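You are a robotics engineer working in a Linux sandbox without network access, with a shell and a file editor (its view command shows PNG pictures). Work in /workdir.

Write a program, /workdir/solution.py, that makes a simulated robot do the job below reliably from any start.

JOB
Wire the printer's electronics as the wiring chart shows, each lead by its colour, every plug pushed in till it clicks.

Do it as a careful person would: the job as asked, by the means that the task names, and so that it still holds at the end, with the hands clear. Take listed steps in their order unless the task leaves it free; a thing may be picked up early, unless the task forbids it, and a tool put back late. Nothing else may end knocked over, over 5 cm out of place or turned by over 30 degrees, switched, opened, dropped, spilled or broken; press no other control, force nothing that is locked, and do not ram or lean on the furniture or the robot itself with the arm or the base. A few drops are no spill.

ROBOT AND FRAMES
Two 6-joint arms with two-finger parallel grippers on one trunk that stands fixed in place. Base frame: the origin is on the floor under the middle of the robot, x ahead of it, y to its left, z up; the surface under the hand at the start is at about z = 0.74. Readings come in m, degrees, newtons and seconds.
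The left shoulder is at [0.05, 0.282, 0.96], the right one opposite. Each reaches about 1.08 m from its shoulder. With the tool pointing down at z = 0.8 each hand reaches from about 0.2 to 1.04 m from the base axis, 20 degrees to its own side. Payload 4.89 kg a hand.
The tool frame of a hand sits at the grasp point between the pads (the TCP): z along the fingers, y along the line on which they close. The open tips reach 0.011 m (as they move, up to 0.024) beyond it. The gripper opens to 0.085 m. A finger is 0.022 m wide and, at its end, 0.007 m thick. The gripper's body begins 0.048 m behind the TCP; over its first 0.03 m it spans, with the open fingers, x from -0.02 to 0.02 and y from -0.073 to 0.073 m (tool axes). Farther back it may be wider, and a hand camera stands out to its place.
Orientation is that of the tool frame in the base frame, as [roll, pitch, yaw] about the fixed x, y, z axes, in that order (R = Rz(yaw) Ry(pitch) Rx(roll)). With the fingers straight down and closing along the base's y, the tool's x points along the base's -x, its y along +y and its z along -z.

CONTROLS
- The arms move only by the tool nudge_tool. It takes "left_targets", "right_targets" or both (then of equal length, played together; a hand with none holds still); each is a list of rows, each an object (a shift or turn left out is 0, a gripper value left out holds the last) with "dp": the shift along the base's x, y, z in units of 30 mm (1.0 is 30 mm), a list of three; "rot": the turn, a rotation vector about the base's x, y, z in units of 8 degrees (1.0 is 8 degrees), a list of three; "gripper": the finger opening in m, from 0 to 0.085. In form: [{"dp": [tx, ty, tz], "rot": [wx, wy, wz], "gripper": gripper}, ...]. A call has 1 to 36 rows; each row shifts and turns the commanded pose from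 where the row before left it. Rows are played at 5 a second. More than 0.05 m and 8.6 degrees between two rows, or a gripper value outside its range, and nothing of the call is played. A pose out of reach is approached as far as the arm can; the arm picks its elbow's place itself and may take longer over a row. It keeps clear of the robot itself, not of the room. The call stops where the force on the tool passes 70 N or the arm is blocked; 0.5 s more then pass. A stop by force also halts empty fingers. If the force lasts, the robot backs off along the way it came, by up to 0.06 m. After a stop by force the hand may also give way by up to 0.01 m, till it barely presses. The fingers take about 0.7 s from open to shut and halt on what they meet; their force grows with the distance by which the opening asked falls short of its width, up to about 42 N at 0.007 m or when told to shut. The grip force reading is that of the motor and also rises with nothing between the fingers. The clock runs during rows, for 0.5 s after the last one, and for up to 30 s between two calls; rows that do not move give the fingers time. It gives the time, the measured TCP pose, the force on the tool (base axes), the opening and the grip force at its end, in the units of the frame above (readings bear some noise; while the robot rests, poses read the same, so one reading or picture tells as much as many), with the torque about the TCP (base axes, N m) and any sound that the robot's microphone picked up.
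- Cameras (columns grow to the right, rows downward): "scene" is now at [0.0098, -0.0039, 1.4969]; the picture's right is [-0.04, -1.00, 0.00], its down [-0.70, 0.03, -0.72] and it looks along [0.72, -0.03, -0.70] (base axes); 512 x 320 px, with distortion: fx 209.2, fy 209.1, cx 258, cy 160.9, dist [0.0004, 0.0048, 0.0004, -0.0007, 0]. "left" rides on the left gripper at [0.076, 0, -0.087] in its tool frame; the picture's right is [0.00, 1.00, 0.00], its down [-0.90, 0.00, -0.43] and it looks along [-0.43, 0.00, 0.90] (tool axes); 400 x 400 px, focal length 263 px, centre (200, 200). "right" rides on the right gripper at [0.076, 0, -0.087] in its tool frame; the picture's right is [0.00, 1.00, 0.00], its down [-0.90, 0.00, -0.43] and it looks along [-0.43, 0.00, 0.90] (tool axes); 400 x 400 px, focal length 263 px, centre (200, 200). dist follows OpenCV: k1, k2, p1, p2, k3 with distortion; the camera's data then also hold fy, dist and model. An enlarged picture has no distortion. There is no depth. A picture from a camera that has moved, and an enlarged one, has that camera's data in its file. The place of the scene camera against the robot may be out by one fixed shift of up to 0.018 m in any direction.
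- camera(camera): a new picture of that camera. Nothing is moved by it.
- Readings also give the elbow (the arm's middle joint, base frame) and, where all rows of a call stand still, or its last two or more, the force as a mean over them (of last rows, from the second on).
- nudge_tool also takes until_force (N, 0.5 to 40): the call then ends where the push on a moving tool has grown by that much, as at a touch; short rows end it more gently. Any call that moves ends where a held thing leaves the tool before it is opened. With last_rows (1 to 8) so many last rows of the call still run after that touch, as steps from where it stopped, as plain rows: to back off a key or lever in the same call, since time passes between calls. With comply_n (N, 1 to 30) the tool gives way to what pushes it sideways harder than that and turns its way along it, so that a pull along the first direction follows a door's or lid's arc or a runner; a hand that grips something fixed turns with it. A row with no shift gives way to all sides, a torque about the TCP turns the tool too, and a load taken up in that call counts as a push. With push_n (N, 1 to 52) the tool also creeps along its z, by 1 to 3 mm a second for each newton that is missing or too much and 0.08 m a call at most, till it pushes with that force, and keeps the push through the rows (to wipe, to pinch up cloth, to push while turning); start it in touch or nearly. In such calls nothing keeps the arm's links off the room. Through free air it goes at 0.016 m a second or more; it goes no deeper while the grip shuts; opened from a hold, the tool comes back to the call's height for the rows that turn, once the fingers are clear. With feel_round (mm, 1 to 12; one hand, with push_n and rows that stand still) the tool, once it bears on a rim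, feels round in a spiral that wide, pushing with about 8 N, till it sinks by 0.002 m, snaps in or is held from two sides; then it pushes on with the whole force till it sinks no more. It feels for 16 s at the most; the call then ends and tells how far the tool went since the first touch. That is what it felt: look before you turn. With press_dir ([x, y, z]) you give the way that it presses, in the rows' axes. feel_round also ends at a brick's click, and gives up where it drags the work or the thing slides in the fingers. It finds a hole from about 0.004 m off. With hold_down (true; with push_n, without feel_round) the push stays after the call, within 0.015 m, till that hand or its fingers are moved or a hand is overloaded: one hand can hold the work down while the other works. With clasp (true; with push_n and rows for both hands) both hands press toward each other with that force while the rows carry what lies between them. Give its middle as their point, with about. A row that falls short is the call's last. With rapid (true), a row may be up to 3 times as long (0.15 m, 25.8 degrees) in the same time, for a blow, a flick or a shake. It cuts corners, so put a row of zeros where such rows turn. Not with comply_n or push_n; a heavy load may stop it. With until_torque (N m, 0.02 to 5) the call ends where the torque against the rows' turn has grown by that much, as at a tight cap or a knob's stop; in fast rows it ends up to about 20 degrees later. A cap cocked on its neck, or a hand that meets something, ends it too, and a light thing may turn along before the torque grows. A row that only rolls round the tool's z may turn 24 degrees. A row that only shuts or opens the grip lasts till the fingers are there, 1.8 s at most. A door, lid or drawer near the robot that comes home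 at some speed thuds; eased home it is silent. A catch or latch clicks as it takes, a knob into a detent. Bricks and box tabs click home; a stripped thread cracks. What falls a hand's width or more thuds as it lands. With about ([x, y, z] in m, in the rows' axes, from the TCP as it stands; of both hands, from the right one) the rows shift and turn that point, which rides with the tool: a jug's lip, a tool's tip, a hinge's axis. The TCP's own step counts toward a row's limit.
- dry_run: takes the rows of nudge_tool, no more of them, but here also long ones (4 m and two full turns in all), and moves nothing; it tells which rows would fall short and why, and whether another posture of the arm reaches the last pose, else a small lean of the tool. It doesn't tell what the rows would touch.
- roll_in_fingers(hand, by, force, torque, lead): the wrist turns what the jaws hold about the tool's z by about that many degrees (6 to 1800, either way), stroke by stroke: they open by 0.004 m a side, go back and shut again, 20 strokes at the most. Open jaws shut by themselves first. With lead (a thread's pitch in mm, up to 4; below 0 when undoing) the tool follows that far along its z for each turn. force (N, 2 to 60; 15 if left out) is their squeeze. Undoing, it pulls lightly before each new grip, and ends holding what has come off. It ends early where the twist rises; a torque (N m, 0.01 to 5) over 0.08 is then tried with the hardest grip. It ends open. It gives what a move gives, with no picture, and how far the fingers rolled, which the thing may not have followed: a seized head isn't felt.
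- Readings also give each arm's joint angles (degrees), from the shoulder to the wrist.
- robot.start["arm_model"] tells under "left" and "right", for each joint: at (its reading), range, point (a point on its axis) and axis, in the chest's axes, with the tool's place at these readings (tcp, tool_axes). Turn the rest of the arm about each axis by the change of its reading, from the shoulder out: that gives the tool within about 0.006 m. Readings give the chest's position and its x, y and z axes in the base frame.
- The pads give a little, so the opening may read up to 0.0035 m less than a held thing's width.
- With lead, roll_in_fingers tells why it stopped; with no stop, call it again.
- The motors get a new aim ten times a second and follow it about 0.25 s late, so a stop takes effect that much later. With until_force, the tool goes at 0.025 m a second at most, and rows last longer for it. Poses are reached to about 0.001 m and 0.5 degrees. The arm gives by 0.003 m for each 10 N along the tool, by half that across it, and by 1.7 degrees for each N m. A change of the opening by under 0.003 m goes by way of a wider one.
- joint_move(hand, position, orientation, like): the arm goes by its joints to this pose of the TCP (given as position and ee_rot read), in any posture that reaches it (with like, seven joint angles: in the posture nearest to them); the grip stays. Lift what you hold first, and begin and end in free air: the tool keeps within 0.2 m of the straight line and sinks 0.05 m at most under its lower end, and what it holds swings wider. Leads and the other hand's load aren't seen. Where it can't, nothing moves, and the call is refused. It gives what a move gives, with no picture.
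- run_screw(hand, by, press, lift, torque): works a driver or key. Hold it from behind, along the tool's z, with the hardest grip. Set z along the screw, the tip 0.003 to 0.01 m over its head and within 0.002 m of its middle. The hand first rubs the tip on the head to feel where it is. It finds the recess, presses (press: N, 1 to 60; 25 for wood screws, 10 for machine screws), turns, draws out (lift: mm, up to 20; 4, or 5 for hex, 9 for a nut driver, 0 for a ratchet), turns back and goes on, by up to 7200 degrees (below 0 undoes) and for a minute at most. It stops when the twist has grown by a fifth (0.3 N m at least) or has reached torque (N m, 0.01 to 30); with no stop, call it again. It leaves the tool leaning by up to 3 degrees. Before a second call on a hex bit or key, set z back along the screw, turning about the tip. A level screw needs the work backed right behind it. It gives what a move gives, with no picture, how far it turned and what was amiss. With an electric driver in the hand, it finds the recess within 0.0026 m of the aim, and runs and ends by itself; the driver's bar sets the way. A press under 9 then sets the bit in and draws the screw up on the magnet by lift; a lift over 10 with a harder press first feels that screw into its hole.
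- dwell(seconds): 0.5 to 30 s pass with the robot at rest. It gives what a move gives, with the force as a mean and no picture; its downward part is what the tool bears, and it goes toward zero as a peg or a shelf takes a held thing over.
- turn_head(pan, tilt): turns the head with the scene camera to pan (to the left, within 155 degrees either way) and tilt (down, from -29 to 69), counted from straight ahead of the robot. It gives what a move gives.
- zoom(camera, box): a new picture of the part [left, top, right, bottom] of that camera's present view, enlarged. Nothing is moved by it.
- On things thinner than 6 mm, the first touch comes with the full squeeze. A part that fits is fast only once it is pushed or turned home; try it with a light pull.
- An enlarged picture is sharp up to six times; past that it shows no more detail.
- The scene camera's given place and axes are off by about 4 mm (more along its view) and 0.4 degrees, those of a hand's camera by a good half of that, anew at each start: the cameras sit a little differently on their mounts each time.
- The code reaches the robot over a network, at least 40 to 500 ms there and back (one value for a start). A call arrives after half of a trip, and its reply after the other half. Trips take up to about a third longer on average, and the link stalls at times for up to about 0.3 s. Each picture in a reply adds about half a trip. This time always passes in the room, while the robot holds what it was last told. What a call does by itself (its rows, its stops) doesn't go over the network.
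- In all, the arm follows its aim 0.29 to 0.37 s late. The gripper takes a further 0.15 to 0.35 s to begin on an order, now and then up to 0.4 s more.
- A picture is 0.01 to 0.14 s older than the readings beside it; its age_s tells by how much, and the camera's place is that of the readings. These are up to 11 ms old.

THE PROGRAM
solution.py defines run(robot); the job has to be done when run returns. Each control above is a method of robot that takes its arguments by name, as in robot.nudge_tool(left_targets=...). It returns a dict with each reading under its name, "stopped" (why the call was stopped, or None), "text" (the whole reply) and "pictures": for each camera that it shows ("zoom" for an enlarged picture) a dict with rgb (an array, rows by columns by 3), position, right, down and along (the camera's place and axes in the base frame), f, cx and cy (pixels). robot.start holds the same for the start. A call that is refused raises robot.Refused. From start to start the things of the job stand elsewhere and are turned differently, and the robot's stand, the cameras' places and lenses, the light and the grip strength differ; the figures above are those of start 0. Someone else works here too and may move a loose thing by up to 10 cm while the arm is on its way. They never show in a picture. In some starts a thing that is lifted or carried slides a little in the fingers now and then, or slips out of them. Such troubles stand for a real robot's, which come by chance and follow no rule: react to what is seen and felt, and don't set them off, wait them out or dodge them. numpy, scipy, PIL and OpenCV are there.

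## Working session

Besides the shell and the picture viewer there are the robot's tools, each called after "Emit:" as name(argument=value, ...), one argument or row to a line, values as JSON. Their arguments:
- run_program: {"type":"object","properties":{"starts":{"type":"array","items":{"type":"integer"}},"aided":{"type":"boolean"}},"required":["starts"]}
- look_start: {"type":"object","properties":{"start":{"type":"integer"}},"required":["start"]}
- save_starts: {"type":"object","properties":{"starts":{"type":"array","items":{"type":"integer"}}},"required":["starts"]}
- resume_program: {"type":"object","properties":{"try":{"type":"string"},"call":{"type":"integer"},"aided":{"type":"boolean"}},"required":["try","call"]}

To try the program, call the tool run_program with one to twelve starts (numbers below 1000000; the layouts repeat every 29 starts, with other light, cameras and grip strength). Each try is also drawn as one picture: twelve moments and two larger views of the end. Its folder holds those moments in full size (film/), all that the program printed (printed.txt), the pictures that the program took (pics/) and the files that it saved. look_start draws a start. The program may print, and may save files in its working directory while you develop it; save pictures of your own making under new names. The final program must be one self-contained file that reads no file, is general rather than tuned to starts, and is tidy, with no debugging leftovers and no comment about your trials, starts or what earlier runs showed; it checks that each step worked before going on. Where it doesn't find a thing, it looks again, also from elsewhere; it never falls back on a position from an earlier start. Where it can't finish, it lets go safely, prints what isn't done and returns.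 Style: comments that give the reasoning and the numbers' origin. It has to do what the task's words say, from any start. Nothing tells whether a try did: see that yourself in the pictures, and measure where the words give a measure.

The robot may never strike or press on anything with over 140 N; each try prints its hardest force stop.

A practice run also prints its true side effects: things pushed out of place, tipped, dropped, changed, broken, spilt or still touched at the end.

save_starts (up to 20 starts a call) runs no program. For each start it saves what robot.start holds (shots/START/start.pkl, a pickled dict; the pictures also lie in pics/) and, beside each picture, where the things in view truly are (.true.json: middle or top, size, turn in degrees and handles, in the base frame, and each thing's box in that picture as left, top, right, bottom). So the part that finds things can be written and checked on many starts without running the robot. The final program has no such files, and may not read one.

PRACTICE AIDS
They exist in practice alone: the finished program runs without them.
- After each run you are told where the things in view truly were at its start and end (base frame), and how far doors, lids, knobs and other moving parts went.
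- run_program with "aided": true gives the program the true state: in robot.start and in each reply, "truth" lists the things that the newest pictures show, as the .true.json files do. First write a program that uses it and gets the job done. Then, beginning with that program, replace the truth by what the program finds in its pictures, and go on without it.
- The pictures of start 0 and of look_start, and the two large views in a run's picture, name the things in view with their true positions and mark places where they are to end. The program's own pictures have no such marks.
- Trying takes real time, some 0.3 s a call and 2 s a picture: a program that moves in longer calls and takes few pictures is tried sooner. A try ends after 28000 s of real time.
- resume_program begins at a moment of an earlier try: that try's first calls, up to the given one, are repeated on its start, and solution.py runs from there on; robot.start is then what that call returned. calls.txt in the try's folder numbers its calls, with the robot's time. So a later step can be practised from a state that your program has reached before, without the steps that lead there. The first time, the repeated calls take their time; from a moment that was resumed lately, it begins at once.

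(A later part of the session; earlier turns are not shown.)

View /tmp/chart.png

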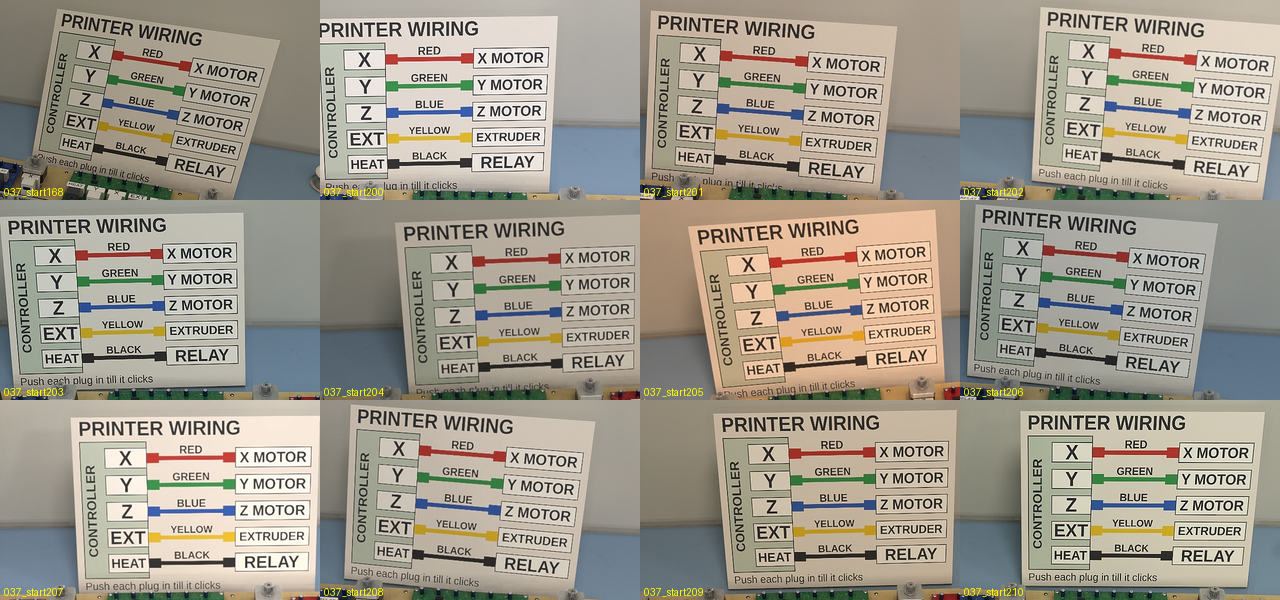

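View /tmp/end.png

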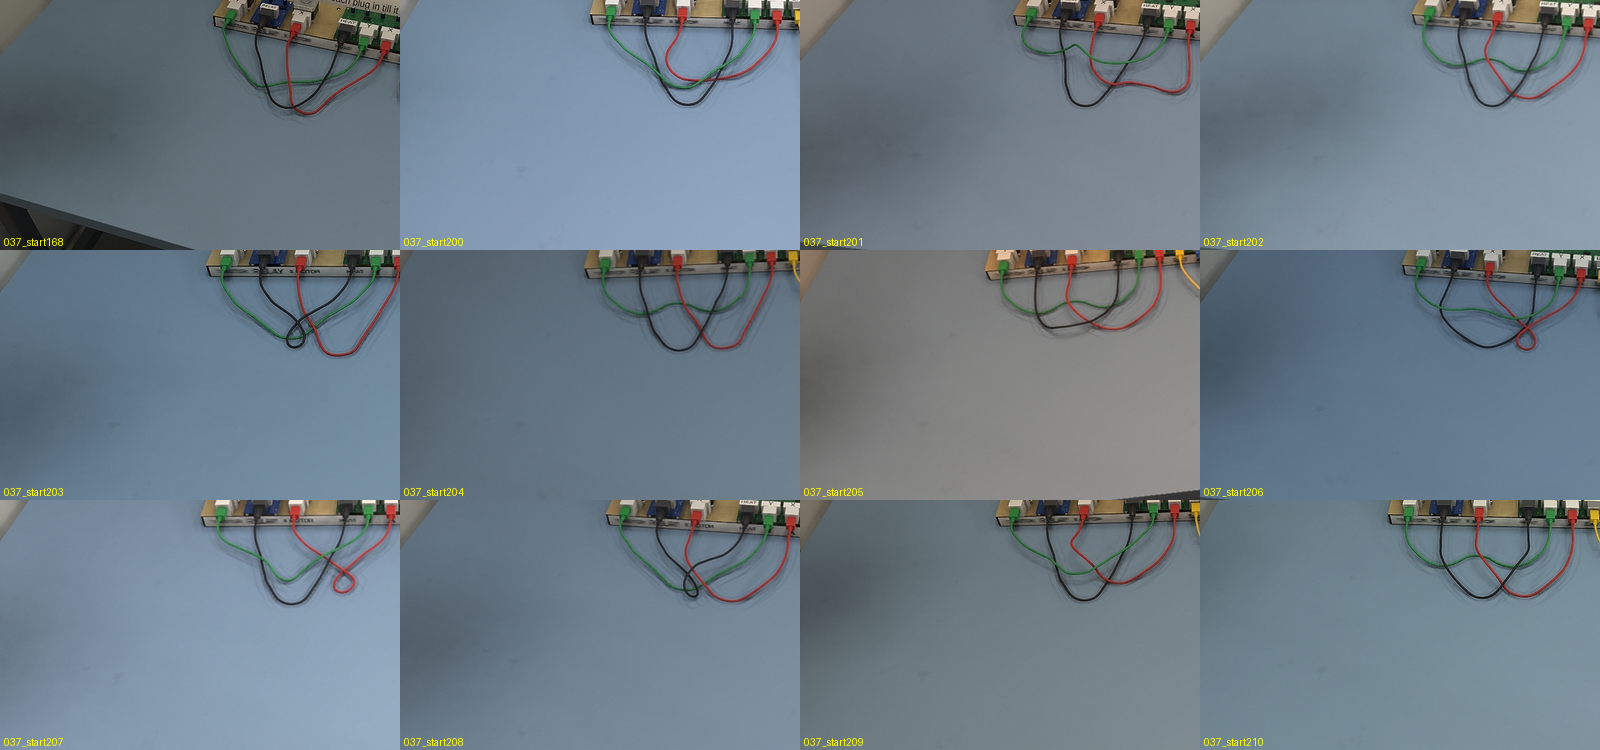

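Emit:
run_program(
  starts=[211,212,213,214,215,216,217,218,219],
  aided=false,
)

```text
start 211: the program ran to its end; ended at 740 s after 297 calls; force stops 0; side effects: none; picture: runs/038_start211/film.png
truly, at the start (base frame, m): red lead middle [0.768, -0.111, 0.743]; red plug middle [0.782, 0.003, 0.746], turned -17.0 degrees; red plug middle [0.82, -0.009, 0.746], turned -17.0 degrees; green lead middle [0.682, 0.152, 0.743]; green plug middle [0.648, 0.085, 0.746], turned 164.0 degrees; green plug middle [0.687, 0.074, 0.746], turned 164.0 degrees; blue lead middle [0.852, 0.253, 0.743]; blue plug middle [0.823, 0.147, 0.746], turned 164.0 degrees; blue plug middle [0.862, 0.137, 0.746], turned 164.0 degrees; yellow lead middle [0.718, 0.322, 0.743]; yellow plug middle [0.675, 0.214, 0.746], turned 168.0 degrees; yellow plug middle [0.714, 0.206, 0.746], turned 168.0 degrees; black lead middle [0.617, -0.141, 0.743]; black plug middle [0.608, -0.026, 0.746], turned -5.0 degrees; black plug middle [0.648, -0.03, 0.746], turned -5.0 degrees
truly, at the end (base frame, m): red lead middle [0.76, 0.167, 0.771]; red plug middle [0.862, 0.08, 0.784], turned -90.0 degrees; red plug middle [0.862, 0.25, 0.784], turned -90.0 degrees; green lead middle [0.789, 0.248, 0.755]; green plug middle [0.862, 0.12, 0.784], turned -90.0 degrees; green plug middle [0.862, 0.38, 0.784], turned -90.0 degrees; blue lead middle [0.769, -0.066, 0.762]; blue plug middle [0.862, -0.09, 0.784], turned -90.0 degrees; blue plug middle [0.862, 0.0, 0.784], turned -90.0 degrees; yellow lead middle [0.772, -0.064, 0.767]; yellow plug middle [0.863, 0.04, 0.784], turned -90.0 degrees; yellow plug middle [0.864, -0.175, 0.784], turned -90.0 degrees; black lead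 middle [0.758, 0.24, 0.769]; black plug middle [0.863, 0.16, 0.784], turned -89.0 degrees; black plug middle [0.863, 0.315, 0.784], turned -90.0 degrees
The insert step of the yellow lead failed (out of reach).
All ten plugs have clicked in.

start 212: the program ran to its end; ended at 733 s after 326 calls; force stops 0; side effects: none; picture: runs/038_start212/film.png
truly, at the start (base frame, m): red lead middle [0.761, -0.212, 0.743]; red plug middle [0.756, -0.098, 0.746], turned -7.0 degrees; red plug middle [0.796, -0.103, 0.746], turned -7.0 degrees; green lead middle [0.644, -0.025, 0.743]; green plug middle [0.622, -0.138, 0.746], turned 179.0 degrees; green plug middle [0.662, -0.139, 0.746], turned 179.0 degrees; blue lead middle [0.794, 0.228, 0.743]; blue plug middle [0.759, 0.12, 0.746], turned 170.0 degrees; blue plug middle [0.799, 0.113, 0.746], turned 170.0 degrees; yellow lead middle [0.662, 0.339, 0.743]; yellow plug middle [0.629, 0.228, 0.746], turned 173.0 degrees; yellow plug middle [0.668, 0.223, 0.746], turned 173.0 degrees; black lead middle [0.552, -0.238, 0.743]; black plug middle [0.521, -0.127, 0.746], turned 5.0 degrees; black plug middle [0.561, -0.123, 0.746], turned 5.0 degrees
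truly, at the end (base frame, m): red lead middle [0.711, 0.069, 0.768]; red plug middle [0.812, -0.02, 0.784], turned -90.0 degrees; red plug middle [0.812, 0.15, 0.784], turned -90.0 degrees; green lead middle [0.724, 0.148, 0.769]; green plug middle [0.812, 0.02, 0.784], turned -90.0 degrees; green plug middle [0.812, 0.28, 0.784], turned -90.0 degrees; blue lead middle [0.704, -0.152, 0.761]; blue plug middle [0.812, -0.19, 0.784], turned -90.0 degrees; blue plug middle [0.812, -0.1, 0.784], turned -90.0 degrees; yellow lead middle [0.728, -0.163, 0.762]; yellow plug middle [0.813, -0.275, 0.784], turned -90.0 degrees; yellow plug middle [0.813, -0.06, 0.784], turned -90.0 degrees; black lead middle [0.706, 0.14, 0.764]; black plug middle [0.813, 0.215, 0.784], turned -90.0 degrees; black plug middle [0.813, 0.06, 0.783], turned -89.0 degrees
The shift step of the yellow lead failed (on its side).
The insert step of the yellow lead failed (blocked).
All ten plugs have clicked in.

start 213: the program ran to its end; ended at 781 s after 281 calls; force stops 0; side effects: none; picture: runs/038_start213/film.png
truly, at the start (base frame, m): red lead middle [0.8, -0.061, 0.743]; red plug middle [0.771, 0.047, 0.746], turned 12.0 degrees; red plug middle [0.81, 0.055, 0.746], turned 12.0 degrees; green lead middle [0.696, 0.231, 0.743]; green plug middle [0.691, 0.117, 0.746], turned -172.0 degrees; green plug middle [0.731, 0.122, 0.746], turned -172.0 degrees; blue lead middle [0.8, 0.345, 0.743]; blue plug middle [0.762, 0.244, 0.746], turned 156.0 degrees; blue plug middle [0.798, 0.228, 0.746], turned 156.0 degrees; yellow lead middle [0.558, 0.322, 0.743]; yellow plug middle [0.512, 0.215, 0.746], turned 167.0 degrees; yellow plug middle [0.551,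 0.206, 0.746], turned 167.0 degrees; black lead middle [0.814, -0.279, 0.743]; black plug middle [0.726, -0.203, 0.746], turned 39.0 degrees; black plug middle [0.757, -0.178, 0.746], turned 39.0 degrees
truly, at the end (base frame, m): red lead middle [0.709, 0.221, 0.761]; red plug middle [0.812, 0.3, 0.784], turned -90.0 degrees; red plug middle [0.812, 0.13, 0.784], turned -90.0 degrees; green lead middle [0.734, 0.301, 0.766]; green plug middle [0.812, 0.43, 0.784], turned -90.0 degrees; green plug middle [0.812, 0.17, 0.784], turned -90.0 degrees; blue lead middle [0.706, -0.007, 0.757]; blue plug middle [0.812, -0.04, 0.784], turned -90.0 degrees; blue plug middle [0.812, 0.05, 0.783], turned -90.0 degrees; yellow lead middle [0.72, -0.017, 0.767]; yellow plug middle [0.814, 0.09, 0.784], turned -90.0 degrees; yellow plug middle [0.813, -0.125, 0.784], turned -90.0 degrees; black lead middle [0.707, 0.291, 0.762]; black plug middle [0.813, 0.365, 0.784], turned -90.0 degrees; black plug middle [0.813, 0.21, 0.784], turned -90.0 degrees
All ten plugs have clicked in.

start 214: the program ran to its end; ended at 972 s after 382 calls; force stops 0; side effects: none; picture: runs/038_start214/film.png
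truly, at the start (base frame, m): red lead middle [0.731, -0.141, 0.743]; red plug middle [0.67, -0.047, 0.746], turned 30.0 degrees; red plug middle [0.704, -0.028, 0.746], turned 30.0 degrees; green lead middle [0.55, 0.161, 0.743]; green plug middle [0.574, 0.049, 0.746], turned -158.0 degrees; green plug middle [0.611, 0.064, 0.746], turned -158.0 degrees; blue lead middle [0.748, 0.184, 0.743]; blue plug middle [0.704, 0.087, 0.746], turned 150.0 degrees; blue plug middle [0.738, 0.067, 0.746], turned 150.0 degrees; yellow lead middle [0.646, 0.393, 0.743]; yellow plug middle [0.599, 0.287, 0.746], turned 166.0 degrees; yellow plug middle [0.638, 0.277, 0.746], turned 166.0 degrees; black lead middle [0.493, -0.191, 0.743]; black plug middle [0.469, -0.078, 0.746], turned 2.0 degrees; black plug middle [0.509, -0.077, 0.746], turned 2.0 degrees
truly, at the end (base frame, m): red lead middle [0.667, 0.132, 0.761]; red plug middle [0.762, 0.03, 0.784], turned -90.0 degrees; red plug middle [0.762, 0.2, 0.784], turned -90.0 degrees; green lead middle [0.675, 0.198, 0.761]; green plug middle [0.762, 0.07, 0.784], turned -90.0 degrees; green plug middle [0.762, 0.33, 0.784], turned -90.0 degrees; blue lead middle [0.658, -0.084, 0.762]; blue plug middle [0.762, -0.05, 0.784], turned 90.0 degrees; blue plug middle [0.762, -0.14, 0.783], turned -90.0 degrees; yellow lead middle [0.666, -0.118, 0.759]; yellow plug middle [0.763, -0.225, 0.784], turned -90.0 degrees; yellow plug middle [0.763, -0.01, 0.784], turned -90.0 degrees; black lead middle [0.67, 0.188, 0.764]; black plug middle [0.763, 0.11, 0.784], turned -90.0 degrees; black plug middle [0.763, 0.265, 0.784], turned -90.0 degrees
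The insert step of the blue lead failed (slid).
The insert step of the blue lead failed (on its side).
The insert step of the blue lead failed (on its side).
The insert step of the blue lead failed (on its side).
The insert step of the red lead failed (on its side).
The insert step of the red lead failed (on its side).
The insert step of the blue lead failed (on its side).
All ten plugs have clicked in.

start 215: the program ran to its end; ended at 693 s after 279 calls; force stops 0; side effects: none; picture: runs/038_start215/film.png
truly, at the start (base frame, m): red lead middle [0.76, -0.066, 0.743]; red plug middle [0.775, 0.048, 0.746], turned -18.0 degrees; red plug middle [0.813, 0.036, 0.746], turned -18.0 degrees; green lead middle [0.656, 0.217, 0.743]; green plug middle [0.67, 0.104, 0.746], turned -163.0 degrees; green plug middle [0.708, 0.115, 0.746], turned -163.0 degrees; blue lead middle [0.853, 0.221, 0.743]; blue plug middle [0.82, 0.118, 0.746], turned 159.0 degrees; blue plug middle [0.858, 0.103, 0.746], turned 159.0 degrees; yellow lead middle [0.769, 0.485, 0.743]; yellow plug middle [0.758, 0.37, 0.746], turned -176.0 degrees; yellow plug middle [0.798, 0.373, 0.746], turned -176.0 degrees; black lead middle [0.659, -0.28, 0.743]; black plug middle [0.704, -0.174, 0.746], turned -34.0 degrees; black plug middle [0.738, -0.196, 0.746], turned -34.0 degrees
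truly, at the end (base frame, m): red lead middle [0.761, 0.159, 0.77]; red plug middle [0.862, 0.08, 0.784], turned -90.0 degrees; red plug middle [0.862, 0.25, 0.784], turned -90.0 degrees; green lead middle [0.771, 0.25, 0.775]; green plug middle [0.862, 0.38, 0.784], turned -90.0 degrees; green plug middle [0.862, 0.12, 0.784], turned -90.0 degrees; blue lead middle [0.756, -0.047, 0.77]; blue plug middle [0.862, 0.0, 0.784], turned -90.0 degrees; blue plug middle [0.862, -0.09, 0.784], turned -90.0 degrees; yellow lead middle [0.789, -0.073, 0.773]; yellow plug middle [0.863, -0.176, 0.784], turned -90.0 degrees; yellow plug middle [0.864, 0.04, 0.784], turned -90.0 degrees; black lead middle [0.763, 0.226, 0.768]; black plug middle [0.863, 0.16, 0.784], turned -90.0 degrees; black plug middle [0.863, 0.315, 0.784], turned -90.0 degrees
All ten plugs have clicked in.

start 216: the program ran to its end; ended at 776 s after 272 calls; force stops 0; side effects: none; picture: runs/038_start216/film.png
truly, at the start (base frame, m): red lead middle [0.777, -0.133, 0.743]; red plug middle [0.774, -0.018, 0.746], turned -8.0 degrees; red plug middle [0.813, -0.024, 0.746], turned -8.0 degrees; green lead middle [0.617, 0.014, 0.743]; green plug middle [0.584, -0.096, 0.746], turned 173.0 degrees; green plug middle [0.624, -0.101, 0.746], turned 173.0 degrees; blue lead middle [0.789, 0.252, 0.743]; blue plug middle [0.745, 0.147, 0.746], turned 167.0 degrees; blue plug middle [0.784, 0.137, 0.746], turned 167.0 degrees; yellow lead middle [0.576, 0.251, 0.743]; yellow plug middle [0.616, 0.142, 0.746], turned -150.0 degrees; yellow plug middle [0.651, 0.162, 0.746], turned -150.0 degrees; black lead middle [0.649, -0.308, 0.743]; black plug middle [0.614,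 -0.199, 0.746], turned 8.0 degrees; black plug middle [0.654, -0.193, 0.746], turned 8.0 degrees
truly, at the end (base frame, m): red lead middle [0.716, 0.08, 0.773]; red plug middle [0.812, -0.02, 0.783], turned -90.0 degrees; red plug middle [0.812, 0.15, 0.784], turned -90.0 degrees; green lead middle [0.725, 0.145, 0.77]; green plug middle [0.812, 0.28, 0.784], turned -90.0 degrees; green plug middle [0.812, 0.02, 0.784], turned -90.0 degrees; blue lead middle [0.705, -0.149, 0.758]; blue plug middle [0.812, -0.19, 0.784], turned -90.0 degrees; blue plug middle [0.812, -0.1, 0.784], turned -90.0 degrees; yellow lead middle [0.722, -0.166, 0.764]; yellow plug middle [0.813, -0.06, 0.785], turned -90.0 degrees; yellow plug middle [0.813, -0.275, 0.784], turned -90.0 degrees; black lead middle [0.726, 0.137, 0.766]; black plug middle [0.813, 0.215, 0.784], turned -90.0 degrees; black plug middle [0.812, 0.06, 0.783], turned -90.0 degrees
All ten plugs have clicked in.

start 217: the program ran to its end; ended at 737 s after 318 calls; force stops 0; side effects: none; picture: runs/038_start217/film.png
truly, at the start (base frame, m): red lead middle [0.725, -0.032, 0.743]; red plug middle [0.718, 0.083, 0.746], turned -7.0 degrees; red plug middle [0.758, 0.078, 0.746], turned -7.0 degrees; green lead middle [0.618, 0.212, 0.743]; green plug middle [0.592, 0.102, 0.746], turned 174.0 degrees; green plug middle [0.632, 0.095, 0.746], turned 178.0 degrees; blue lead middle [0.682, 0.308, 0.743]; blue plug middle [0.741, 0.211, 0.746], turned -142.0 degrees; blue plug middle [0.756, 0.224, 0.746], turned -145.0 degrees; yellow lead middle [0.654, 0.457, 0.743]; yellow plug middle [0.693, 0.348, 0.746], turned -151.0 degrees; yellow plug middle [0.727, 0.367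, 0.746], turned -151.0 degrees; black lead middle [0.595, -0.157, 0.743]; black plug middle [0.589, -0.042, 0.746], turned -7.0 degrees; black plug middle [0.629, -0.047, 0.746], turned -7.0 degrees
truly, at the end (base frame, m): red lead middle [0.709, 0.164, 0.759]; red plug middle [0.812, 0.25, 0.784], turned -90.0 degrees; red plug middle [0.812, 0.08, 0.784], turned -90.0 degrees; green lead middle [0.724, 0.248, 0.763]; green plug middle [0.812, 0.12, 0.784], turned -90.0 degrees; green plug middle [0.812, 0.38, 0.784], turned -90.0 degrees; blue lead middle [0.705, -0.051, 0.768]; blue plug middle [0.812, 0.0, 0.784], turned -90.0 degrees; blue plug middle [0.812, -0.09, 0.784], turned -90.0 degrees; yellow lead middle [0.715, -0.068, 0.761]; yellow plug middle [0.813, -0.175, 0.783], turned -90.0 degrees; yellow plug middle [0.814, 0.04, 0.784], turned -90.0 degrees; black lead middle [0.73, 0.235, 0.766]; black plug middle [0.813, 0.315, 0.784], turned -90.0 degrees; black plug middle [0.812, 0.16, 0.783], turned -90.0 degrees
The clear step of the blue lead failed (blocked).
The insert step of the black lead failed (missed).
All ten plugs have clicked in.

start 218: the program ran to its end; ended at 700 s after 274 calls; force stops 0; side effects: none; picture: runs/038_start218/film.png
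truly, at the start (base frame, m): red lead middle [0.647, -0.263, 0.743]; red plug middle [0.674, -0.151, 0.746], turned -24.0 degrees; red plug middle [0.71, -0.168, 0.746], turned -24.0 degrees; green lead middle [0.601, 0.058, 0.743]; green plug middle [0.591, -0.041, 0.746], turned 175.0 degrees; green plug middle [0.631, -0.045, 0.746], turned 175.0 degrees; blue lead middle [0.731, 0.19, 0.743]; blue plug middle [0.721, 0.076, 0.746], turned -175.0 degrees; blue plug middle [0.761, 0.08, 0.746], turned -175.0 degrees; yellow lead middle [0.604, 0.261, 0.743]; yellow plug middle [0.563, 0.152, 0.746], turned 170.0 degrees; yellow plug middle [0.603, 0.145, 0.746], turned 170.0 degrees; black lead middle [0.531, -0.276, 0.743]; black plug middle [0.587, -0.175, 0.746], turned -39.0 degrees; black plug middle [0.618, -0.2, 0.746], turned -39.0 degrees
truly, at the end (base frame, m): red lead middle [0.663, 0.016, 0.772]; red plug middle [0.762, -0.07, 0.784], turned -90.0 degrees; red plug middle [0.762, 0.1, 0.784], turned -90.0 degrees; green lead middle [0.672, 0.099, 0.777]; green plug middle [0.762, -0.03, 0.784], turned -90.0 degrees; green plug middle [0.762, 0.23, 0.784], turned -90.0 degrees; blue lead middle [0.654, -0.199, 0.761]; blue plug middle [0.762, -0.24, 0.784], turned -90.0 degrees; blue plug middle [0.762, -0.15, 0.784], turned -90.0 degrees; yellow lead middle [0.676, -0.218, 0.76]; yellow plug middle [0.763, -0.11, 0.784], turned -90.0 degrees; yellow plug middle [0.763, -0.325, 0.784], turned -90.0 degrees; black lead middle [0.677, 0.074, 0.762]; black plug middle [0.763, 0.165, 0.784], turned -90.0 degrees; black plug middle [0.763, 0.01, 0.784], turned -90.0 degrees
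All ten plugs have clicked in.

start 219: the program ran to its end; ended at 680 s after 287 calls; force stops 0; side effects: none; picture: runs/038_start219/film.png
truly, at the start (base frame, m): red lead middle [0.646, -0.062, 0.743]; red plug middle [0.631, 0.052, 0.746], turned -3.0 degrees; red plug middle [0.671, 0.05, 0.746], turned -3.0 degrees; green lead middle [0.564, 0.12, 0.743]; green plug middle [0.53, 0.008, 0.746], turned -177.0 degrees; green plug middle [0.57, 0.01, 0.746], turned -177.0 degrees; blue lead middle [0.7, 0.309, 0.743]; blue plug middle [0.656, 0.203, 0.746], turned 168.0 degrees; blue plug middle [0.695, 0.194, 0.746], turned 168.0 degrees; yellow lead middle [0.556, 0.237, 0.743]; yellow plug middle [0.479, 0.15, 0.746], turned 149.0 degrees; yellow plug middle [0.513, 0.129, 0.746], turned 149.0 degrees; black lead middle [0.475, -0.218, 0.743]; black plug middle [0.514, -0.11, 0.746], turned -30.0 degrees; black plug middle [0.549, -0.13, 0.746], turned -30.0 degrees
truly, at the end (base frame, m): red lead middle [0.662, 0.157, 0.768]; red plug middle [0.762, 0.08, 0.784], turned -90.0 degrees; red plug middle [0.762, 0.25, 0.784], turned -90.0 degrees; green lead middle [0.678, 0.249, 0.771]; green plug middle [0.762, 0.38, 0.784], turned -90.0 degrees; green plug middle [0.762, 0.12, 0.784], turned -90.0 degrees; blue lead middle [0.656, -0.053, 0.764]; blue plug middle [0.762, 0.0, 0.784], turned -90.0 degrees; blue plug middle [0.762, -0.09, 0.784], turned -90.0 degrees; yellow lead middle [0.667, -0.066, 0.771]; yellow plug middle [0.763, 0.04, 0.784], turned -90.0 degrees; yellow plug middle [0.764, -0.175, 0.784], turned -90.0 degrees; black lead middle [0.655, 0.238, 0.769]; black plug middle [0.763, 0.315, 0.784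], turned -90.0 degrees; black plug middle [0.763, 0.16, 0.784], turned -90.0 degrees
The insert step of the red lead failed (on its side).
All ten plugs have clicked in.
```

Emit:
run_program(
  starts=[220,221,222,223,224,225,227,228],
  aided=false,
)

```text
start 220: the program ran to its end; ended at 814 s after 325 calls; force stops 0; side effects: none; picture: runs/039_start220/film.png
truly, at the start (base frame, m): red lead middle [0.755, -0.036, 0.743]; red plug middle [0.723, 0.063, 0.746], turned 28.0 degrees; red plug middle [0.758, 0.082, 0.746], turned 28.0 degrees; green lead middle [0.626, 0.085, 0.743]; green plug middle [0.551, -0.001, 0.746], turned 149.0 degrees; green plug middle [0.585, -0.022, 0.746], turned 149.0 degrees; blue lead middle [0.724, 0.28, 0.743]; blue plug middle [0.689, 0.173, 0.746], turned 174.0 degrees; blue plug middle [0.725, 0.165, 0.746], turned 170.0 degrees; yellow lead middle [0.631, 0.434, 0.743]; yellow plug middle [0.589, 0.326, 0.746], turned 169.0 degrees; yellow plug middle [0.628, 0.318, 0.746], turned 169.0 degrees; black lead middle [0.645, -0.332, 0.743]; black plug middle [0.681, -0.222, 0.746], turned -28.0 degrees; black plug middle [0.716, -0.241, 0.746], turned -28.0 degrees
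truly, at the end (base frame, m): red lead middle [0.661, 0.153, 0.762]; red plug middle [0.762, 0.08, 0.784], turned 90.0 degrees; red plug middle [0.762, 0.25, 0.784], turned 90.0 degrees; green lead middle [0.674, 0.25, 0.762]; green plug middle [0.762, 0.12, 0.784], turned -90.0 degrees; green plug middle [0.762, 0.38, 0.784], turned -90.0 degrees; blue lead middle [0.653, -0.049, 0.76]; blue plug middle [0.762, -0.09, 0.784], turned -90.0 degrees; blue plug middle [0.762, 0.0, 0.784], turned -90.0 degrees; yellow lead middle [0.666, -0.065, 0.761]; yellow plug middle [0.763, -0.175, 0.785], turned -90.0 degrees; yellow plug middle [0.764, 0.04, 0.784], turned -90.0 degrees; black lead middle [0.67, 0.238, 0.763]; black plug middle [0.763, 0.16, 0.784], turned -91.0 degrees; black plug middle [0.763, 0.315, 0.784], turned -90.0 degrees
The insert step of the red lead failed (slid).
The insert step of the yellow lead failed (slid).
All ten plugs have clicked in.

start 221: the program ran to its end; ended at 833 s after 307 calls; force stops 0; side effects: none; picture: runs/039_start221/film.png
truly, at the start (base frame, m): red lead middle [0.779, -0.209, 0.743]; red plug middle [0.752, -0.097, 0.746], turned 3.0 degrees; red plug middle [0.792, -0.095, 0.746], turned 3.0 degrees; green lead middle [0.779, 0.121, 0.743]; green plug middle [0.782, 0.006, 0.746], turned -169.0 degrees; green plug middle [0.821, 0.014, 0.746], turned -169.0 degrees; blue lead middle [0.828, 0.251, 0.743]; blue plug middle [0.822, 0.17, 0.746], turned 144.0 degrees; blue plug middle [0.855, 0.146, 0.746], turned 144.0 degrees; yellow lead middle [0.827, 0.452, 0.743]; yellow plug middle [0.788, 0.343, 0.746], turned 170.0 degrees; yellow plug middle [0.827, 0.336, 0.746],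 turned 170.0 degrees; black lead middle [0.663, -0.195, 0.743]; black plug middle [0.625, -0.086, 0.746], turned 9.0 degrees; black plug middle [0.665, -0.08, 0.746], turned 9.0 degrees
truly, at the end (base frame, m): red lead middle [0.78, 0.113, 0.761]; red plug middle [0.862, 0.2, 0.784], turned -90.0 degrees; red plug middle [0.862, 0.03, 0.784], turned -90.0 degrees; green lead middle [0.773, 0.201, 0.768]; green plug middle [0.862, 0.07, 0.784], turned -90.0 degrees; green plug middle [0.862, 0.33, 0.784], turned -90.0 degrees; blue lead middle [0.831, -0.146, 0.762]; blue plug middle [0.862, -0.05, 0.783], turned -90.0 degrees; blue plug middle [0.862, -0.14, 0.784], turned -90.0 degrees; yellow lead middle [0.776, -0.119, 0.768]; yellow plug middle [0.863, -0.01, 0.784], turned -90.0 degrees; yellow plug middle [0.863, -0.225, 0.783], turned -90.0 degrees; black lead middle [0.76, 0.183, 0.767]; black plug middle [0.862, 0.11, 0.783], turned -91.0 degrees; black plug middle [0.863, 0.265, 0.784], turned -90.0 degrees
The clear step of the blue lead failed (out of reach).
All ten plugs have clicked in.

start 222: the program ran to its end; ended at 796 s after 316 calls; force stops 0; side effects: none; picture: runs/039_start222/film.png
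truly, at the start (base frame, m): red lead middle [0.738, -0.028, 0.743]; red plug middle [0.773, 0.082, 0.746], turned -33.0 degrees; red plug middle [0.807, 0.06, 0.746], turned -33.0 degrees; green lead middle [0.738, 0.119, 0.743]; green plug middle [0.683, 0.018, 0.746], turned 161.0 degrees; green plug middle [0.721, 0.005, 0.746], turned 161.0 degrees; blue lead middle [0.825, 0.282, 0.743]; blue plug middle [0.79, 0.173, 0.746], turned 172.0 degrees; blue plug middle [0.829, 0.168, 0.746], turned 172.0 degrees; yellow lead middle [0.738, 0.377, 0.743]; yellow plug middle [0.664, 0.288, 0.746], turned 150.0 degrees; yellow plug middle [0.698, 0.268, 0.746], turned 150.0 degrees; black lead middle [0.697, -0.178, 0.743]; black plug middle [0.624, -0.089, 0.746], turned 29.0 degrees; black plug middle [0.659, -0.07, 0.746], turned 29.0 degrees
truly, at the end (base frame, m): red lead middle [0.76, 0.159, 0.759]; red plug middle [0.862, 0.25, 0.784], turned -90.0 degrees; red plug middle [0.862, 0.08, 0.783], turned -90.0 degrees; green lead middle [0.774, 0.251, 0.762]; green plug middle [0.862, 0.12, 0.784], turned -90.0 degrees; green plug middle [0.862, 0.38, 0.784], turned -90.0 degrees; blue lead middle [0.763, -0.045, 0.76]; blue plug middle [0.862, -0.001, 0.784], turned -90.0 degrees; blue plug middle [0.862, -0.09, 0.784], turned -90.0 degrees; yellow lead middle [0.772, -0.068, 0.765]; yellow plug middle [0.864, 0.04, 0.784], turned -90.0 degrees; yellow plug middle [0.863, -0.175, 0.785], turned -90.0 degrees; black lead middle [0.757, 0.239, 0.761]; black plug middle [0.862, 0.315, 0.783], turned -89.0 degrees; black plug middle [0.863, 0.16, 0.784], turned -90.0 degrees
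The insert step of the blue lead failed (slid).
All ten plugs have clicked in.

start 223: the program ran to its end; ended at 593 s after 238 calls; force stops 0; side effects: none; picture: runs/039_start223/film.png
truly, at the start (base frame, m): red lead middle [0.825, -0.323, 0.743]; red plug middle [0.771, -0.221, 0.746], turned 18.0 degrees; red plug middle [0.809, -0.209, 0.746], turned 18.0 degrees; green lead middle [0.651, 0.048, 0.743]; green plug middle [0.663, -0.072, 0.746], turned -168.0 degrees; green plug middle [0.696, -0.051, 0.746], turned -168.0 degrees; blue lead middle [0.751, 0.001, 0.743]; blue plug middle [0.793, -0.1, 0.746], turned -146.0 degrees; blue plug middle [0.832, -0.087, 0.746], turned -143.0 degrees; yellow lead middle [0.579, 0.122, 0.743]; yellow plug middle [0.584, 0.006, 0.746], turned -168.0 degrees; yellow plug middle [0.623, 0.015, 0.746], turned -166.0 degrees; black lead middle [0.64, -0.375, 0.743]; black plug middle [0.696, -0.275, 0.746], turned -39.0 degrees; black plug middle [0.727, -0.3, 0.746], turned -39.0 degrees
truly, at the end (base frame, m): red lead middle [0.763, 0.008, 0.77]; red plug middle [0.862, -0.07, 0.784], turned -90.0 degrees; red plug middle [0.862, 0.1, 0.784], turned -90.0 degrees; green lead middle [0.791, 0.1, 0.76]; green plug middle [0.862, 0.23, 0.784], turned -90.0 degrees; green plug middle [0.862, -0.03, 0.784], turned -90.0 degrees; blue lead middle [0.754, -0.196, 0.759]; blue plug middle [0.862, -0.15, 0.784], turned -90.0 degrees; yellow lead middle [0.767, -0.218, 0.769]; yellow plug middle [0.864, -0.11, 0.784], turned -90.0 degrees; yellow plug middle [0.863, -0.325, 0.784], turned -90.0 degrees; black lead middle [0.769, 0.089, 0.765]; black plug middle [0.863, 0.01, 0.784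], turned -90.0 degrees; black plug middle [0.863, 0.165, 0.784], turned -90.0 degrees
All ten plugs have clicked in.

start 224: the program ran to its end; ended at 836 s after 285 calls; force stops 0; side effects: none; picture: runs/039_start224/film.png
truly, at the start (base frame, m): red lead middle [0.646, -0.044, 0.743]; red plug middle [0.656, 0.07, 0.746], turned -15.0 degrees; red plug middle [0.695, 0.06, 0.746], turned -15.0 degrees; green lead middle [0.532, 0.18, 0.743]; green plug middle [0.531, 0.065, 0.746], turned -170.0 degrees; green plug middle [0.571, 0.071, 0.746], turned -170.0 degrees; blue lead middle [0.75, 0.329, 0.743]; blue plug middle [0.724, 0.22, 0.746], turned 171.0 degrees; blue plug middle [0.764, 0.214, 0.746], turned 171.0 degrees; yellow lead middle [0.538, 0.337, 0.743]; yellow plug middle [0.484, 0.232, 0.746], turned 163.0 degrees; yellow plug middle [0.526, 0.223, 0.746], turned 162.0 degrees; black lead middle [0.535, -0.122, 0.743]; black plug middle [0.508, -0.01, 0.746], turned 3.0 degrees; black plug middle [0.548, -0.008, 0.746], turned 3.0 degrees
truly, at the end (base frame, m): red lead middle [0.658, 0.164, 0.761]; red plug middle [0.762, 0.25, 0.784], turned -90.0 degrees; red plug middle [0.762, 0.08, 0.784], turned -90.0 degrees; green lead middle [0.685, 0.251, 0.774]; green plug middle [0.762, 0.38, 0.784], turned -90.0 degrees; green plug middle [0.762, 0.12, 0.784], turned -90.0 degrees; blue lead middle [0.654, -0.055, 0.76]; blue plug middle [0.762, -0.09, 0.784], turned -90.0 degrees; blue plug middle [0.762, 0.0, 0.783], turned -90.0 degrees; yellow lead middle [0.666, -0.066, 0.761]; yellow plug middle [0.763, -0.175, 0.784], turned -90.0 degrees; yellow plug middle [0.763, 0.04, 0.784], turned -90.0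 degrees; black lead middle [0.658, 0.235, 0.764]; black plug middle [0.763, 0.16, 0.784], turned -90.0 degrees; black plug middle [0.763, 0.315, 0.784], turned -90.0 degrees
The insert step of the black lead failed (out of reach).
The insert step of the yellow lead failed (slid).
All ten plugs have clicked in.

start 225: the program ran to its end; ended at 689 s after 271 calls; force stops 0; side effects: none; picture: runs/039_start225/film.png
truly, at the start (base frame, m): red lead middle [0.741, -0.132, 0.743]; red plug middle [0.687, -0.041, 0.746], turned 39.0 degrees; red plug middle [0.718, -0.016, 0.746], turned 39.0 degrees; green lead middle [0.575, 0.109, 0.743]; green plug middle [0.54, 0.001, 0.746], turned -149.0 degrees; green plug middle [0.575, 0.021, 0.746], turned -149.0 degrees; blue lead middle [0.67, 0.172, 0.743]; blue plug middle [0.685, 0.058, 0.746], turned -162.0 degrees; blue plug middle [0.724, 0.07, 0.746], turned -162.0 degrees; yellow lead middle [0.516, 0.195, 0.743]; yellow plug middle [0.507, 0.079, 0.746], turned -174.0 degrees; yellow plug middle [0.547, 0.083, 0.746], turned -174.0 degrees; black lead middle [0.671, -0.217, 0.743]; black plug middle [0.642, -0.105, 0.746], turned 4.0 degrees; black plug middle [0.682, -0.102, 0.746], turned 4.0 degrees
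truly, at the end (base frame, m): red lead middle [0.66, 0.077, 0.762]; red plug middle [0.762, 0.15, 0.784], turned -90.0 degrees; red plug middle [0.762, -0.02, 0.784], turned -90.0 degrees; green lead middle [0.732, 0.178, 0.76]; green plug middle [0.762, 0.28, 0.784], turned -90.0 degrees; green plug middle [0.762, 0.02, 0.784], turned -90.0 degrees; blue lead middle [0.655, -0.137, 0.767]; blue plug middle [0.762, -0.1, 0.784], turned -90.0 degrees; blue plug middle [0.762, -0.19, 0.784], turned -90.0 degrees; yellow lead middle [0.678, -0.168, 0.767]; yellow plug middle [0.763, -0.061, 0.783], turned -90.0 degrees; yellow plug middle [0.763, -0.275, 0.784], turned -90.0 degrees; black lead middle [0.658, 0.136, 0.77]; black plug middle [0.763, 0.06, 0.784], turned -90.0 degrees; black plug middle [0.763, 0.215, 0.784], turned -90.0 degrees
All ten plugs have clicked in.

start 227: the program ran to its end; ended at 661 s after 264 calls; force stops 0; side effects: none; picture: runs/039_start227/film.png
truly, at the start (base frame, m): red lead middle [0.742, -0.166, 0.743]; red plug middle [0.737, -0.05, 0.746], turned -10.0 degrees; red plug middle [0.777, -0.057, 0.746], turned -10.0 degrees; green lead middle [0.691, 0.042, 0.743]; green plug middle [0.65, -0.065, 0.746], turned 169.0 degrees; green plug middle [0.689, -0.073, 0.746], turned 169.0 degrees; blue lead middle [0.785, 0.17, 0.743]; blue plug middle [0.819, 0.061, 0.746], turned -153.0 degrees; blue plug middle [0.854, 0.079, 0.746], turned -153.0 degrees; yellow lead middle [0.653, 0.186, 0.743]; yellow plug middle [0.6, 0.083, 0.746], turned 163.0 degrees; yellow plug middle [0.638, 0.071, 0.746], turned 163.0 degrees; black lead middle [0.68, -0.293, 0.743]; black plug middle [0.673,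 -0.177, 0.746], turned -7.0 degrees; black plug middle [0.713, -0.182, 0.746], turned -7.0 degrees
truly, at the end (base frame, m): red lead middle [0.762, 0.067, 0.771]; red plug middle [0.862, -0.02, 0.784], turned -90.0 degrees; red plug middle [0.862, 0.15, 0.784], turned -90.0 degrees; green lead middle [0.793, 0.151, 0.76]; green plug middle [0.862, 0.28, 0.784], turned -90.0 degrees; green plug middle [0.862, 0.02, 0.784], turned -90.0 degrees; blue lead middle [0.756, -0.135, 0.765]; blue plug middle [0.862, -0.1, 0.784], turned -90.0 degrees; blue plug middle [0.862, -0.19, 0.784], turned -90.0 degrees; yellow lead middle [0.765, -0.169, 0.764]; yellow plug middle [0.863, -0.275, 0.784], turned -90.0 degrees; yellow plug middle [0.864, -0.06, 0.784], turned -90.0 degrees; black lead middle [0.769, 0.131, 0.767]; black plug middle [0.863, 0.215, 0.784], turned -90.0 degrees; black plug middle [0.863, 0.06, 0.784], turned -90.0 degrees
All ten plugs have clicked in.

start 228: the program ran to its end; ended at 637 s after 258 calls; force stops 0; side effects: none; picture: runs/039_start228/film.png
truly, at the start (base frame, m): red lead middle [0.748, -0.193, 0.743]; red plug middle [0.715, -0.086, 0.746], turned 13.0 degrees; red plug middle [0.754, -0.077, 0.746], turned 13.0 degrees; green lead middle [0.554, 0.157, 0.743]; green plug middle [0.513, 0.049, 0.746], turned 172.0 degrees; green plug middle [0.553, 0.043, 0.746], turned 172.0 degrees; blue lead middle [0.69, 0.344, 0.743]; blue plug middle [0.719, 0.233, 0.746], turned -155.0 degrees; blue plug middle [0.755, 0.25, 0.746], turned -155.0 degrees; yellow lead middle [0.548, 0.381, 0.743]; yellow plug middle [0.553, 0.265, 0.746], turned -167.0 degrees; yellow plug middle [0.592, 0.274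, 0.746], turned -167.0 degrees; black lead middle [0.52, -0.188, 0.743]; black plug middle [0.561, -0.08, 0.746], turned -31.0 degrees; black plug middle [0.596, -0.101, 0.746], turned -31.0 degrees
truly, at the end (base frame, m): red lead middle [0.659, 0.17, 0.761]; red plug middle [0.762, 0.25, 0.784], turned -90.0 degrees; red plug middle [0.762, 0.08, 0.784], turned -90.0 degrees; green lead middle [0.675, 0.252, 0.761]; green plug middle [0.762, 0.12, 0.784], turned -90.0 degrees; green plug middle [0.762, 0.38, 0.784], turned -90.0 degrees; blue lead middle [0.655, -0.041, 0.758]; blue plug middle [0.762, -0.09, 0.785], turned -90.0 degrees; blue plug middle [0.762, 0.0, 0.784], turned -90.0 degrees; yellow lead middle [0.668, -0.066, 0.766]; yellow plug middle [0.763, 0.04, 0.784], turned -90.0 degrees; yellow plug middle [0.763, -0.175, 0.784], turned -90.0 degrees; black lead middle [0.657, 0.234, 0.761]; black plug middle [0.763, 0.315, 0.784], turned -89.0 degrees; black plug middle [0.763, 0.16, 0.784], turned -90.0 degrees
All ten plugs have clicked in.
```

```bash
cd /workdir; cmp solution.py runs/039_start228/solution.py && echo same
python3 - <<'EOF'
import glob, os
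from PIL import Image, ImageDraw
runs = ["runs/039_start223", "runs/039_start221", "runs/039_start225"]
W, H = 640, 400
sheet = Image.new("RGB", (W * 2, H * 3))
for i, run in enumerate(runs):
    last = sorted(glob.glob(run + "/pics/*_zoom.png"))[-2:][::-1]
    for j, p in enumerate(last):
        im = Image.open(p).convert("RGB").resize((W, H), Image.LANCZOS)
        ImageDraw.Draw(im).text((4, H - 14), p, fill="yellow")
        sheet.paste(im, (W * j, H * i))
sheet.save("/tmp/three.png")
EOF
grep -h -o "failed (.*)\|Something fell" runs/03[789]_start*/printed.txt | sort | uniq -c
echo; grep -l "failed" runs/03[789]_start*/printed.txt | wc -l; grep -l "All ten" runs/03[789]_start*/printed.txt | wc -l; grep "slipped\|fell" runs/03[789]_start*/printed.txt
```

```text
same
      1 Something fell
      2 failed (blocked)
      1 failed (missed)
     10 failed (on its side)
      3 failed (out of reach)
      7 failed (slid)
      2 failed (slipped out)

14
29
runs/037_start168/printed.txt:The insert step of the blue lead failed (slipped out).
runs/037_start208/printed.txt:The insert step of the yellow lead failed (slipped out).
runs/037_start208/printed.txt:Something fell while the yellow lead was handled.
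```

View /tmp/three.png

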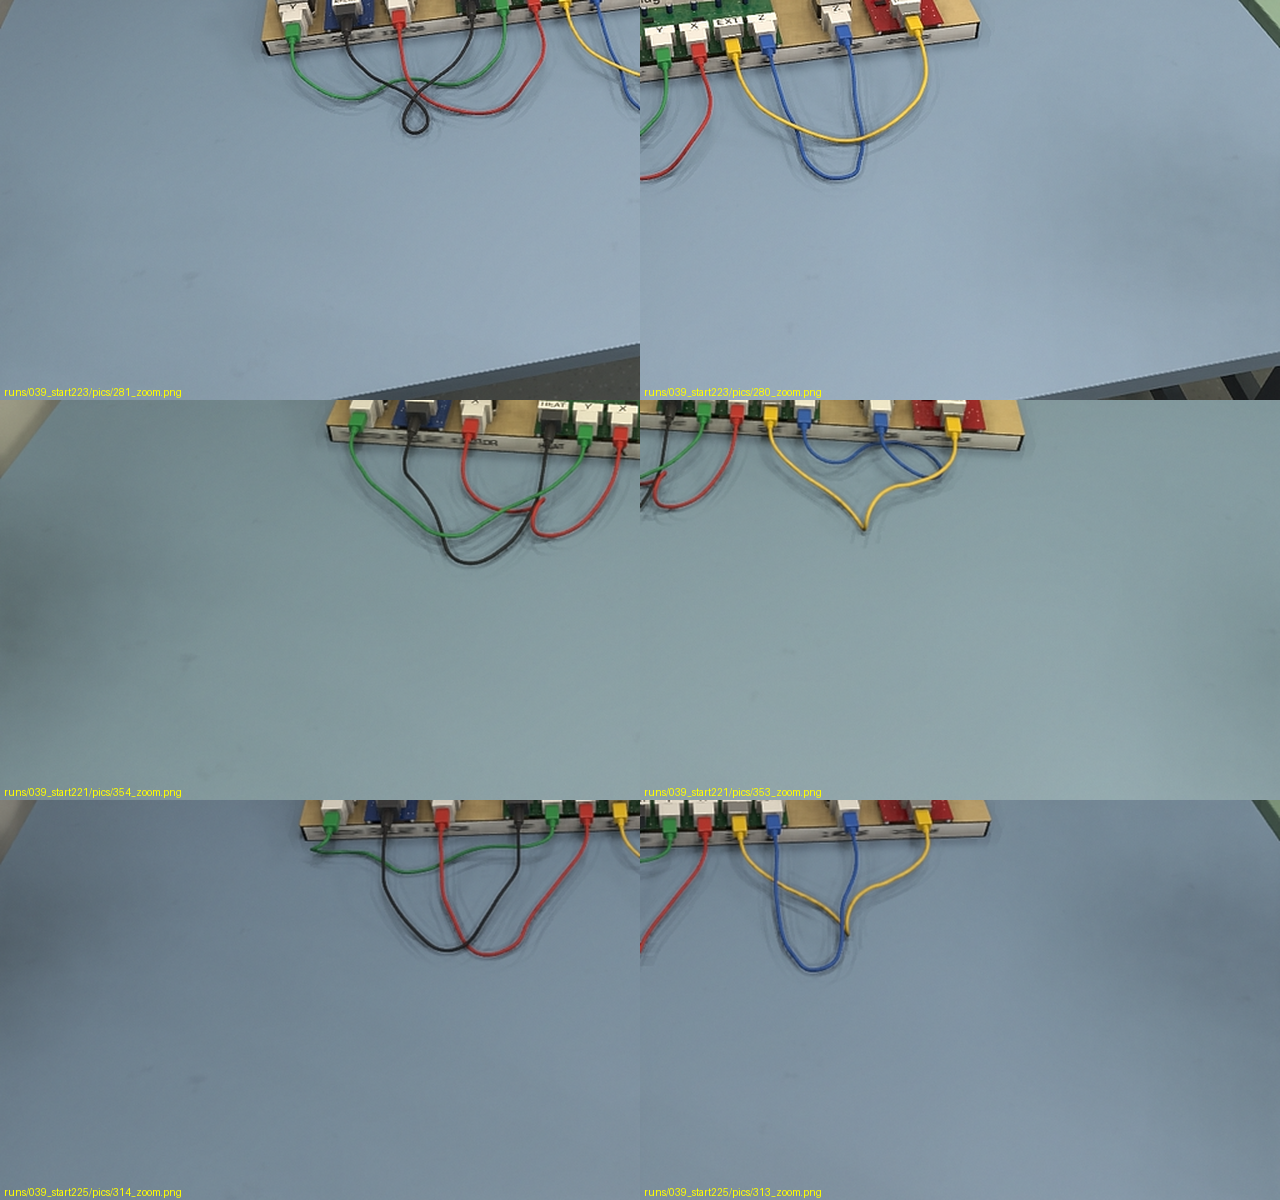

